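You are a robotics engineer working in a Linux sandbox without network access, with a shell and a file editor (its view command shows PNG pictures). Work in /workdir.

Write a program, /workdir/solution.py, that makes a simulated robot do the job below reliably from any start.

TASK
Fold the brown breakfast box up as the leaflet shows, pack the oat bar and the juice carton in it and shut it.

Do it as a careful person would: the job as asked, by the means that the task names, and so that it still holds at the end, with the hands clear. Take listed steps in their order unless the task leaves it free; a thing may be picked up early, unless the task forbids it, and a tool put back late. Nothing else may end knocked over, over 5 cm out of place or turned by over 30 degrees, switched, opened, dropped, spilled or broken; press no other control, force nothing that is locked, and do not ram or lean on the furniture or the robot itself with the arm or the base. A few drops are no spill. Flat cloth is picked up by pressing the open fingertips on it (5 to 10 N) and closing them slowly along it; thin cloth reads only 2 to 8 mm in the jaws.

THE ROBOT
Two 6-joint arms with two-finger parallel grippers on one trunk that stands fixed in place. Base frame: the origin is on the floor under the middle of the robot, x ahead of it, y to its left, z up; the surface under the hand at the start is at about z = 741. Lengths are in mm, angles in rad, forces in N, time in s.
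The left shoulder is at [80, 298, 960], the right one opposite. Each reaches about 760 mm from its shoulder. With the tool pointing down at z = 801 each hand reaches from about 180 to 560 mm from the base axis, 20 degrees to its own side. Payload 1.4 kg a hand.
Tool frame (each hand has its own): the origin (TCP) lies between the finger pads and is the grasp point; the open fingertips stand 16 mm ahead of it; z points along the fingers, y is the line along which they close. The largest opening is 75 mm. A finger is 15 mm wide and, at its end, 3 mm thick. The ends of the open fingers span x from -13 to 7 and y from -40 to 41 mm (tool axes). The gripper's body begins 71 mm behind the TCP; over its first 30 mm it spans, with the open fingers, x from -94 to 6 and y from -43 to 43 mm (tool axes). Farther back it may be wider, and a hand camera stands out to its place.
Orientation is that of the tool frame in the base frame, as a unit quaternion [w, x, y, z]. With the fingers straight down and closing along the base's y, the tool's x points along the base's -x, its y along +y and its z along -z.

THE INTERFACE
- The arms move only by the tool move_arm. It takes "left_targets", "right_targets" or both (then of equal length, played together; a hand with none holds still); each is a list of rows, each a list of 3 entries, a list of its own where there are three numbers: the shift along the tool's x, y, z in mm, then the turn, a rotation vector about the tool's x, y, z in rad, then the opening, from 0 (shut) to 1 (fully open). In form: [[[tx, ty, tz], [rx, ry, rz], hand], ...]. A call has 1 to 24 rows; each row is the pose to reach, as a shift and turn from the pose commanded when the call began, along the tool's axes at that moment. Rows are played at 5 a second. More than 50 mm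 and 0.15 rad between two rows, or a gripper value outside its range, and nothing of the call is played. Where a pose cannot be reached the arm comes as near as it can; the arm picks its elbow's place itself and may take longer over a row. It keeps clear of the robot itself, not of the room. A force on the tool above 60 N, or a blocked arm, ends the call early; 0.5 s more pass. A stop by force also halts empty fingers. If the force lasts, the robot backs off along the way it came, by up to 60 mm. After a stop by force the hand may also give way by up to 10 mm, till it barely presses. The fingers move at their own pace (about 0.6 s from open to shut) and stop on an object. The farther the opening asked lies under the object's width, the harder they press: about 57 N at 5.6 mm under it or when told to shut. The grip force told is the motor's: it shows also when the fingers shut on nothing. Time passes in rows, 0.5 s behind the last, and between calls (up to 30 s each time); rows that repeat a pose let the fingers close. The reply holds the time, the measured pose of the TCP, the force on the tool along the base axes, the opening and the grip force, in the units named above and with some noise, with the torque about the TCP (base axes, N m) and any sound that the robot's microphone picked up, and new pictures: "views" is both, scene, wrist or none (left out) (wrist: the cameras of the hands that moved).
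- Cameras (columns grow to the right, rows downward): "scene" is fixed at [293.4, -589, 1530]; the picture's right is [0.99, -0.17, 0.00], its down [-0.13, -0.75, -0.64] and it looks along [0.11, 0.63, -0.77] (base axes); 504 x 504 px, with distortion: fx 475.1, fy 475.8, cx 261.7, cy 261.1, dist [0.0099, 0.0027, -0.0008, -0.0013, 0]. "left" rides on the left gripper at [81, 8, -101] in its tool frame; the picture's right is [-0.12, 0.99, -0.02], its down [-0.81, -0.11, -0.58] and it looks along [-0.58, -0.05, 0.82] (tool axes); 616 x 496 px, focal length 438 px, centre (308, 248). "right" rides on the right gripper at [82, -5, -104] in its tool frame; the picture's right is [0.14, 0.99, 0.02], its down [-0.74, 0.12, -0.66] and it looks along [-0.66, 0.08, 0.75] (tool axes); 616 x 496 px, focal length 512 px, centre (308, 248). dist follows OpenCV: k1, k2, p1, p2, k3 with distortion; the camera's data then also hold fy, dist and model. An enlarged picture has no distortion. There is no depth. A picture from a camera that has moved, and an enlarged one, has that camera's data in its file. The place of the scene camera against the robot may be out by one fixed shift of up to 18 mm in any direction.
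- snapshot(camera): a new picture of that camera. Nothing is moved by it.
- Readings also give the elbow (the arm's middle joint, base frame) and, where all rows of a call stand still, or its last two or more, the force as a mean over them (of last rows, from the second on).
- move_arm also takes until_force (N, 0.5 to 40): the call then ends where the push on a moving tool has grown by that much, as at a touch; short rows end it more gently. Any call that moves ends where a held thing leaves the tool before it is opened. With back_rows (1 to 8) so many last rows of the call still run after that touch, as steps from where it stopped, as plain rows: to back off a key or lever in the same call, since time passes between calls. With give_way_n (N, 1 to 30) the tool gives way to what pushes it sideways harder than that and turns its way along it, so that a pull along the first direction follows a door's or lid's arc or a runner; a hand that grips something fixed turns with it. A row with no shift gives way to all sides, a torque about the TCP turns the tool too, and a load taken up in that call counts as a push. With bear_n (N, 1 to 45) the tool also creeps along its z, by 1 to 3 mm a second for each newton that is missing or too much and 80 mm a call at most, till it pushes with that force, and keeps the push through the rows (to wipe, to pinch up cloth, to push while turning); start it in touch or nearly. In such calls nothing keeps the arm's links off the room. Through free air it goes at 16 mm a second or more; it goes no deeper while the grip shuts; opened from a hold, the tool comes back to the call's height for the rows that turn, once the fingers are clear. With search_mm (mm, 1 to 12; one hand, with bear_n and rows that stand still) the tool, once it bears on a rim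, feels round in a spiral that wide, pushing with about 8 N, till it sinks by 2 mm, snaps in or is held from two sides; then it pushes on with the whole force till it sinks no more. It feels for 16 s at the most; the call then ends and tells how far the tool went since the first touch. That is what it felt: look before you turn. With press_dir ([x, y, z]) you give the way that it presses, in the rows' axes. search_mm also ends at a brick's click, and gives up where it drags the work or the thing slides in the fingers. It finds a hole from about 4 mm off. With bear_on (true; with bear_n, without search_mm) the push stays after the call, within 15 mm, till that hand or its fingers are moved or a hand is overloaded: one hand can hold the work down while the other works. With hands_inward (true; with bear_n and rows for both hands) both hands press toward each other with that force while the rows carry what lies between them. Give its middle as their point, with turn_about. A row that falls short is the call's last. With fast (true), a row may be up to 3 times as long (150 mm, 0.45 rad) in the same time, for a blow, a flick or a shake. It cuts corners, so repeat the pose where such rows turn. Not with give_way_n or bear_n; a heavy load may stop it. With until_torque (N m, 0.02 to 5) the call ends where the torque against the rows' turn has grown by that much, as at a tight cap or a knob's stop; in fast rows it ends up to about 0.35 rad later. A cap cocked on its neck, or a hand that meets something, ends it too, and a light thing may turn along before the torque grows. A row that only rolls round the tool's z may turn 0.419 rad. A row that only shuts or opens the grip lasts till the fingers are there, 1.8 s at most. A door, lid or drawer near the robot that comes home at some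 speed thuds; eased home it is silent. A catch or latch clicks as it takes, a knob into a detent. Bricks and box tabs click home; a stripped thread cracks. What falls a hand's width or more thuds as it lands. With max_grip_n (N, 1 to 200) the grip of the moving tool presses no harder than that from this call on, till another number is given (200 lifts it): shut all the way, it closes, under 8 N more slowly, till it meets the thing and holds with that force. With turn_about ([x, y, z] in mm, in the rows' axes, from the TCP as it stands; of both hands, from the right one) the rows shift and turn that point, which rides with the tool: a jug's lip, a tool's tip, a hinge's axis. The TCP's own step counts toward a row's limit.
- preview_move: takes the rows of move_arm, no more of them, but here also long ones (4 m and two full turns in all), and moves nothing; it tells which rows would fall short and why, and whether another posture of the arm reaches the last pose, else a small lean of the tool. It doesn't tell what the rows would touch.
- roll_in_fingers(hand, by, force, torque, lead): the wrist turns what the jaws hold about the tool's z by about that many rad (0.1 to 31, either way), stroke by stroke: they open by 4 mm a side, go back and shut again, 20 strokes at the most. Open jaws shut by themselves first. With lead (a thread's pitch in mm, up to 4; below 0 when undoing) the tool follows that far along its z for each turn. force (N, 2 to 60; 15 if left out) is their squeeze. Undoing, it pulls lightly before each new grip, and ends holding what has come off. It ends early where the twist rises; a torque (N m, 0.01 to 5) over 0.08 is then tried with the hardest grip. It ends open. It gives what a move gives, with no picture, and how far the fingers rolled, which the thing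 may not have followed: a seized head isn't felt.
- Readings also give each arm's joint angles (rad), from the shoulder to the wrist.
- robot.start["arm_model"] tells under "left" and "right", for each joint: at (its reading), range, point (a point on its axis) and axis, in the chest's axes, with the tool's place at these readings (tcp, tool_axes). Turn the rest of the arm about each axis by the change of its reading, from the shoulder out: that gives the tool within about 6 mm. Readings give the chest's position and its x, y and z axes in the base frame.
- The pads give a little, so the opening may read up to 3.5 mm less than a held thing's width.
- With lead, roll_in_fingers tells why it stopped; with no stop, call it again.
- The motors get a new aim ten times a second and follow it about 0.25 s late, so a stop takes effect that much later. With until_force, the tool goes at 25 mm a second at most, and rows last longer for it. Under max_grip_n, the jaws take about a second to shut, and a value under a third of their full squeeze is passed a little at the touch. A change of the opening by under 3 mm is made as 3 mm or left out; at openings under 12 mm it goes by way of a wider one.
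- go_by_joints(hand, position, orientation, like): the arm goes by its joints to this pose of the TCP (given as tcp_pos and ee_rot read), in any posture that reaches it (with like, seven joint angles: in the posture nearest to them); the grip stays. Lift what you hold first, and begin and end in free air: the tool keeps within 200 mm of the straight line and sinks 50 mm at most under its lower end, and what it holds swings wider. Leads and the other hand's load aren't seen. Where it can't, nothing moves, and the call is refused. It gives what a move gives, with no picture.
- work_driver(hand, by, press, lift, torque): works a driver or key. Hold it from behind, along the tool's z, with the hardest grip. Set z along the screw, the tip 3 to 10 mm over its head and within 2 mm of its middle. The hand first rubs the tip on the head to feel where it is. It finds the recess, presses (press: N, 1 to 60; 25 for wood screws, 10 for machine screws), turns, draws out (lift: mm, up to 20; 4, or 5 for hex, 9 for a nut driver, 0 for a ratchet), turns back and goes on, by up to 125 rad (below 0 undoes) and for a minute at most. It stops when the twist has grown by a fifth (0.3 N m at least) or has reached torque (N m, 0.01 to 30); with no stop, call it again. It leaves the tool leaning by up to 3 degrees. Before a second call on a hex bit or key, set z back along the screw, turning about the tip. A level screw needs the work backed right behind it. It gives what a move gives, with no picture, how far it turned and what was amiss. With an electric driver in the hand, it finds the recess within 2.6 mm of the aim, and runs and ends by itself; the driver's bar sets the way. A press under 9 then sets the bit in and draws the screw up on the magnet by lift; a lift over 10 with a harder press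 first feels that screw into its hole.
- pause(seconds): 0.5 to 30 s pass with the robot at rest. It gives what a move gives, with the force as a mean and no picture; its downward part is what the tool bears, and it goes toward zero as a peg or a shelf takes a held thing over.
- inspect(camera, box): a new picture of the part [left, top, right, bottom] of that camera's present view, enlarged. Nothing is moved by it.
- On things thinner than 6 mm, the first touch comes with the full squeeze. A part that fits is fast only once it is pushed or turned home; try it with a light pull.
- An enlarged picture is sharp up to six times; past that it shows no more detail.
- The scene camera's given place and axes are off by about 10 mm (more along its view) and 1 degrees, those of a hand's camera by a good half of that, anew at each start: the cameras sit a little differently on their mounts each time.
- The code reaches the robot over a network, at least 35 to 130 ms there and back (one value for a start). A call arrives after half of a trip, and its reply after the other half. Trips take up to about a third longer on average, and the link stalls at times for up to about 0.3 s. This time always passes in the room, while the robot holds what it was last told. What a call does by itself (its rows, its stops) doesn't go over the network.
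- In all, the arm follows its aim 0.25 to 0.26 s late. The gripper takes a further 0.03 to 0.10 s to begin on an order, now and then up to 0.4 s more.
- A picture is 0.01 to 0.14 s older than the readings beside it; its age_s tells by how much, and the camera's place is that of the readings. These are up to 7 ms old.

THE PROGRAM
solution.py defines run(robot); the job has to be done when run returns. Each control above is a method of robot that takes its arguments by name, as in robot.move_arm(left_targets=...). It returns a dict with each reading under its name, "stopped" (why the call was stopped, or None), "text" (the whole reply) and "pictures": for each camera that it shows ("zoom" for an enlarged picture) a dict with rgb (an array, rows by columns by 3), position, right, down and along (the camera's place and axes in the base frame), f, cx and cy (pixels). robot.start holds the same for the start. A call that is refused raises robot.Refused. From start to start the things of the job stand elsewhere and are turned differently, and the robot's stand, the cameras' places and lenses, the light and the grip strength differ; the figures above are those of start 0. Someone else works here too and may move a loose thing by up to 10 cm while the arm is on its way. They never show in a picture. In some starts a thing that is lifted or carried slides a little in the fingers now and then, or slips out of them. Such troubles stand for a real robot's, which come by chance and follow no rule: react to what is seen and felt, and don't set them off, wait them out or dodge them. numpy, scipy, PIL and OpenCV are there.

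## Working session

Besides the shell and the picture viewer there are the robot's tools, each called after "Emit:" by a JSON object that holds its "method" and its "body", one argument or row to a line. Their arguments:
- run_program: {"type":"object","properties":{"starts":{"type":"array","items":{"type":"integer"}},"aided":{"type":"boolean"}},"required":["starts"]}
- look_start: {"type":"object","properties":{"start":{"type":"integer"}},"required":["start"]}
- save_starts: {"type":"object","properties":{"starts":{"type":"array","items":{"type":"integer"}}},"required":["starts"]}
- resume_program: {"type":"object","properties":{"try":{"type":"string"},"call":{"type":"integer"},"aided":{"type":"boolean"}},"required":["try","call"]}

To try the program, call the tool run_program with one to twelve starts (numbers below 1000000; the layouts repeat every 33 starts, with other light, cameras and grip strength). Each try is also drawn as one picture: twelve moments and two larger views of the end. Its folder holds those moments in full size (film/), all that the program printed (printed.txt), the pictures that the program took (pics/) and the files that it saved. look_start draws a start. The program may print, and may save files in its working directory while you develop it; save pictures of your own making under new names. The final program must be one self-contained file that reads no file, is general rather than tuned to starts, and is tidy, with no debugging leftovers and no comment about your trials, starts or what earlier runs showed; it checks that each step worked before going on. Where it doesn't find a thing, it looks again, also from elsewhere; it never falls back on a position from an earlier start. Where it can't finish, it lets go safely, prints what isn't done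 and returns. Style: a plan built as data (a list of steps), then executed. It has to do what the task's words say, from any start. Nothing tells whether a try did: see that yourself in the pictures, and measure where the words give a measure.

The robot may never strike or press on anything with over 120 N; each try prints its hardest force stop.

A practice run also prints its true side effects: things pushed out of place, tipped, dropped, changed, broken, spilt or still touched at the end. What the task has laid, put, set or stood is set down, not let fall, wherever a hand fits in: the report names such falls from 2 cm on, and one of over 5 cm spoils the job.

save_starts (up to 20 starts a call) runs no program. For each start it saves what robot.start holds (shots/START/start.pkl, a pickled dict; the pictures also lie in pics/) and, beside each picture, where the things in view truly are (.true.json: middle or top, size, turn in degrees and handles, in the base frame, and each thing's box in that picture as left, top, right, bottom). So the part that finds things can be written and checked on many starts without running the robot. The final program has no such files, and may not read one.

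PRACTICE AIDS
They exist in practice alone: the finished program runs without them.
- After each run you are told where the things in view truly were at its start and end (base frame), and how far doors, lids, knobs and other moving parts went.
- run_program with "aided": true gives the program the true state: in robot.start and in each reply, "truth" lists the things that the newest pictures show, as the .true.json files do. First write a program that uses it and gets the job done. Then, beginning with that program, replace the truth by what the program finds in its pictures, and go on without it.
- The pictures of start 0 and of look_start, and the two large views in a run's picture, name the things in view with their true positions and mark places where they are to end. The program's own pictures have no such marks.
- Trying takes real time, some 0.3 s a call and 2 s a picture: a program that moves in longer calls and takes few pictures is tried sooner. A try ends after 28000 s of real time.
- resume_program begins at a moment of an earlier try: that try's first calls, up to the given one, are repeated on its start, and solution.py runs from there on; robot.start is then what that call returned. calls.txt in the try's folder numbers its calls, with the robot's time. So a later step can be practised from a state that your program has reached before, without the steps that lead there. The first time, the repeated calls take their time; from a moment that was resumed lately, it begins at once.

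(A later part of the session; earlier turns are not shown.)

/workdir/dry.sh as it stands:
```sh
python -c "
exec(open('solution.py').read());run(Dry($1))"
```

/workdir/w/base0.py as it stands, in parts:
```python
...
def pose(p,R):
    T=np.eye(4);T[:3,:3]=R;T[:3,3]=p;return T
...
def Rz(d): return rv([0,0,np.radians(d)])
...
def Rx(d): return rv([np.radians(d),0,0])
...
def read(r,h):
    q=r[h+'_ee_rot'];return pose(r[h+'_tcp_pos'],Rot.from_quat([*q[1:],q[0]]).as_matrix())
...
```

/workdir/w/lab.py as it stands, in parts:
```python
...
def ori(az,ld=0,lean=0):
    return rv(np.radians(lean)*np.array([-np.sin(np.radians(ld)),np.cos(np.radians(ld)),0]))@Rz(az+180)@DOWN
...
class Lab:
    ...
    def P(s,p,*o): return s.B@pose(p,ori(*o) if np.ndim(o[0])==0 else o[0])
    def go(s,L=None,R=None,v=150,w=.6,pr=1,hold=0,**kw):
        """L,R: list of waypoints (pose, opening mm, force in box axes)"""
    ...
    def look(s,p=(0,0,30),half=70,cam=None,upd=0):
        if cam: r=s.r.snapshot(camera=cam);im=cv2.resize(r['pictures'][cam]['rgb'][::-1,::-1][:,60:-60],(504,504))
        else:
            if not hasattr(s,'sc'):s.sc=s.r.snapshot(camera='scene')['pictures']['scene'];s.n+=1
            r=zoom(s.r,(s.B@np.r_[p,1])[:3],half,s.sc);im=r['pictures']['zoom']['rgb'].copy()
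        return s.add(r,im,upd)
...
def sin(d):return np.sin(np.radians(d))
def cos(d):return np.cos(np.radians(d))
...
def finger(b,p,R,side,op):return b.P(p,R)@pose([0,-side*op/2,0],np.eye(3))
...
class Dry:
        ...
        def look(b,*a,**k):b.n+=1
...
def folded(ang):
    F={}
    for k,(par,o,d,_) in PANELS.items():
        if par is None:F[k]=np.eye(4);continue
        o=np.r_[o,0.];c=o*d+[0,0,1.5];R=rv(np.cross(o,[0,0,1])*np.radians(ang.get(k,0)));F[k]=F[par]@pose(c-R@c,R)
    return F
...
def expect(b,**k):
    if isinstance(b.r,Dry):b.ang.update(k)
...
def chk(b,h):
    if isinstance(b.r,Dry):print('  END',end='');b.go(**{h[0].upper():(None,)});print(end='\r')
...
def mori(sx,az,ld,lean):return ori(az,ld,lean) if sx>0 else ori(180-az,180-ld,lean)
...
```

View /workdir/w/m.png

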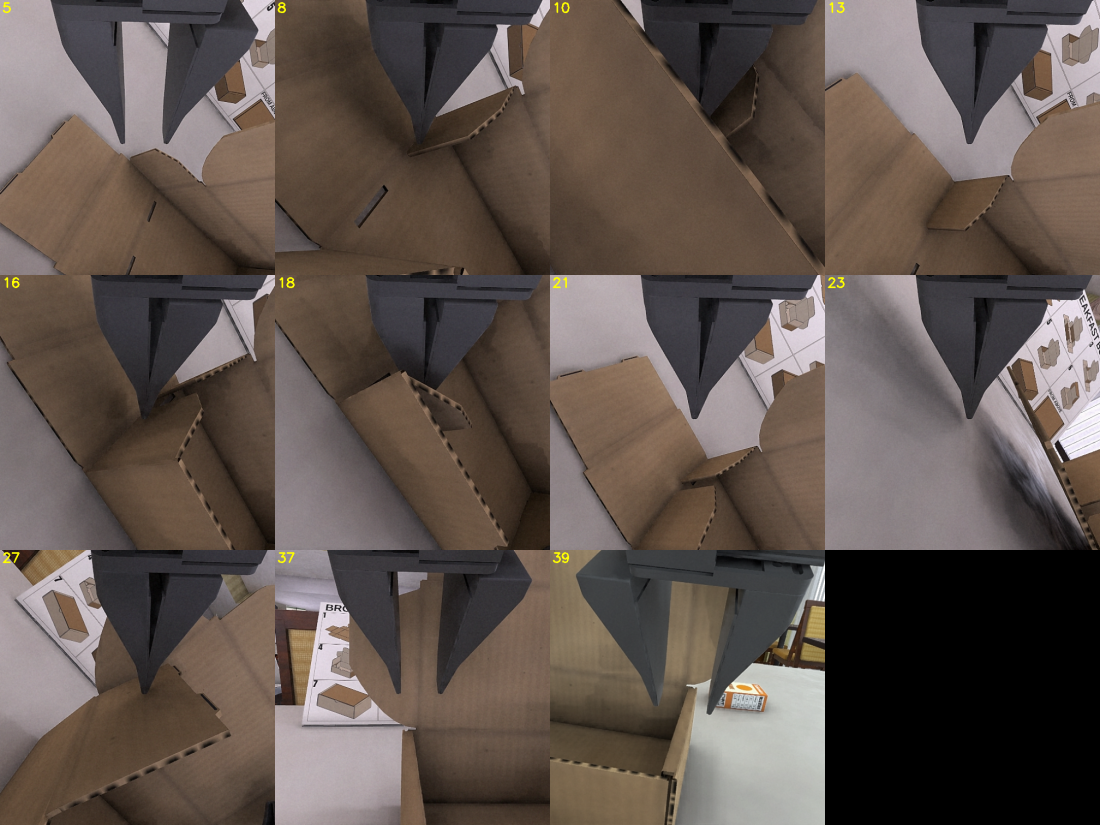

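```bash
cd /workdir; tail -1 runs/054_start6/calls.txt; cat >> w/lab.py <<'E'
def wall_hold(b,sx,to=None):
    k='R' if sx>0 else 'L';G=pose([105*sx,-25,45],Rx(40)@ori(-90))
    b.go(**{k:[(b.B@G@pose([0,0,-70],np.eye(3)),30),b.B@G]},pr=0);b.go(**{k:(None,0)},hold=3,pr=0)
    if to:b.B=pose([*to[:2],b.B[2,3]],Rz(to[2]))
    b.go(**{k:(b.B@G,0,[0,0,-6])},v=40,w=.2)
def release(b,sx,op=30):
    h='right' if sx>0 else 'left';b.go(**{h[0].upper():[(None,0),(None,op),(None,op),b.a[h].goal@pose([0,0,-70],np.eye(3))]},pr=0)
def wing(b,sx,Yl=69,z=150,lam=60):
    h='right' if sx>0 else 'left';go=lambda W,**kw:b.go(**{h[0].upper():W},**kw);R=mori(sx,0,0,lam)
    def F(w,d,off,op):return (finger(b,[sx*(96.8+d*cos(w)+off*sin(w)),Yl-d*sin(w)+off*cos(w),z],R,-np.sign(R[1,1]),op),op)
    ex=lambda w:(b.expect(**{h[0]+'lw':w}),chk(b,h),b.look(cam=h))
    go([(b.P([sx*200,-20,z],mori(sx,-50,-30,45)),0),F(0,90,20,0),F(0,45,20,0)],pr=0);ex(0)
    go([F(15,45,5,0),F(40,45,4,0),F(65,45,3,0),F(80,45,2,30),F(90,45,1.5,65)],v=60);ex(90)
    go([F(110,44,1.5,54),F(130,42,1.5,38),F(150,38,1.5,23),F(165,35,1.5,13)],v=40,hold=3);ex(165)
    go([F(150,38,1.5,23),F(130,42,1.5,40),F(110,44,1.5,56),F(85,45,1.5,65),F(85,45,50,65)],v=40,pr=0);ex(88)
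def flap_fold(b,sx,A=95,W=88.7):
    h='right' if sx>0 else 'left';go=lambda W,**kw:b.go(**{h[0].upper():W},**kw)
    G=inv(folded({'bw':90})['tf'])@pose([sx*45,66.5,240],mori(sx,0,0,45));M=lambda f,o=0:b.B@folded({'bw':W,'tf':f})['tf']@G@pose([0,0,-o],np.eye(3))
    go([(M(0,80),40),M(0)],pr=0);go((None,0),hold=3);b.look(cam=h)
    go([M(f) for f in np.linspace(0,A,7)[1:]]);b.expect(tf=A);chk(b,h);b.look(cam=h)
    go([M(f) for f in np.linspace(A,A/2,4)[1:]]+[(None,25),(None,25),M(A/2,70)],pr=0);b.expect(tf=A/2);b.look(cam=h)
E
cat > solution.py <<'E'
exec(open('/workdir/w/lab.py').read())
def run(robot):
    b=Lab(robot);P=b.P;b.expect(fw=88,bw=89,lfe=90,lbe=90,rfe=90,rbe=90,row=90,rwt=90,riw=90,low=90,lwt=90,liw=90)
    wall_hold(b,1,(410,0,-90));wing(b,-1)
    release(b,1);b.go(L=P([-150,-70,130],-110,250,40),pr=0);wall_hold(b,-1);wing(b,1);flap_fold(b,1)
E
sh dry.sh "'054',230" | sed -E 's/ [lr](fe|be|ow|wt|iw):[^ ]*//g'
```

```text
230 449.2 s snapshot
  gap 2 r
  gap 3 r
  gap 4 l llw:9f28@1.0
  END  gap 5 l llw:9f28@0.3
  gap 7 l l:8f2@0.8 llw:-5f23@0.2
  END  gap 8 l llw:-2f2@0.3
  gap 10 l l:-4f41@0.4 tf:-3f58@0.6 llw:-9f41@0.6
  END  gap 11 l l:0f49@0.3 tf:-0f68@0.3 llw:-0f2@0.3
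  gap 13 l l:0f49@0.1 tf:-0f58@0.1 llw:0f49@0.1
  END  gap 16 r
   CLEAR 16 arm 210 [27, 10] body 10
   CLEAR 17 arm 122 [27, 10] body 10
   CLEAR 18 arm 45 [10, 10] body 6
  gap 19 l
   CLEAR 19 arm 66 [10, 10] body 10
  gap 20 l
   CLEAR 20 arm 66 [10, 10] body 10
  gap 21 r rlw:9f28@1.0
  END  gap 22 r rlw:9f28@0.3
  gap 24 r l:8f2@0.8 rlw:-5f23@0.2
  END  gap 25 r rlw:-2f2@0.3
  gap 27 r l:-4f41@0.4 tf:-3f58@0.6 rlw:-9f41@0.6
  END  gap 28 r l:0f49@0.3 tf:-0f68@0.3 rlw:-0f2@0.3
  gap 30 r l:0f49@0.1 tf:-0f58@0.1 rlw:0f49@0.1
  END  gap 34 r tf:-3f23@0.1Traceback (most recent call last):
  File "<string>", line 2, in <module>
    exec(open('solution.py').read());run(Dry('054',230))
                                     ~~~^^^^^^^^^^^^^^^^
  File "<string>", line 5, in run
  File "<string>", line 371, in flap_fold
  File "<string>", line 368, in <lambda>
  File "<string>", line 81, in go
  File "<string>", line 26, in solve
RuntimeError: limit right [441.7 -45.  933.8] [ 0.6  0.5  2.7 -1.7  1.4 -1.5]
```

```bash
cd /workdir; ls; ls w; cat solution.py; cat dry.sh 2>/dev/null || cat w/dry.sh
```

```text
dry.sh
pics
runs
shots
solution.py
start0
w
base0.py
blank.png
cal6.pkl
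cal6b.pkl
cal6c.pkl
cat.py
e_back.py
kin0.py
lab.py
m.png
mont.py
mosaic.py
opt.py
sph.pkl
t1.py
t2.py
t3.py
t4.py
t5.py
t6.py
t7.py
t8.py
top.py
vis0.py
exec(open('/workdir/w/lab.py').read())
def run(robot):
    b=Lab(robot);P=b.P;b.expect(fw=88,bw=89,lfe=90,lbe=90,rfe=90,rbe=90,row=90,rwt=90,riw=90,low=90,lwt=90,liw=90)
    wall_hold(b,1,(410,0,-90));wing(b,-1)
    release(b,1);b.go(L=P([-150,-70,130],-110,250,40),pr=0);wall_hold(b,-1);wing(b,1);flap_fold(b,1)
python -c "
exec(open('solution.py').read());run(Dry($1))"
```

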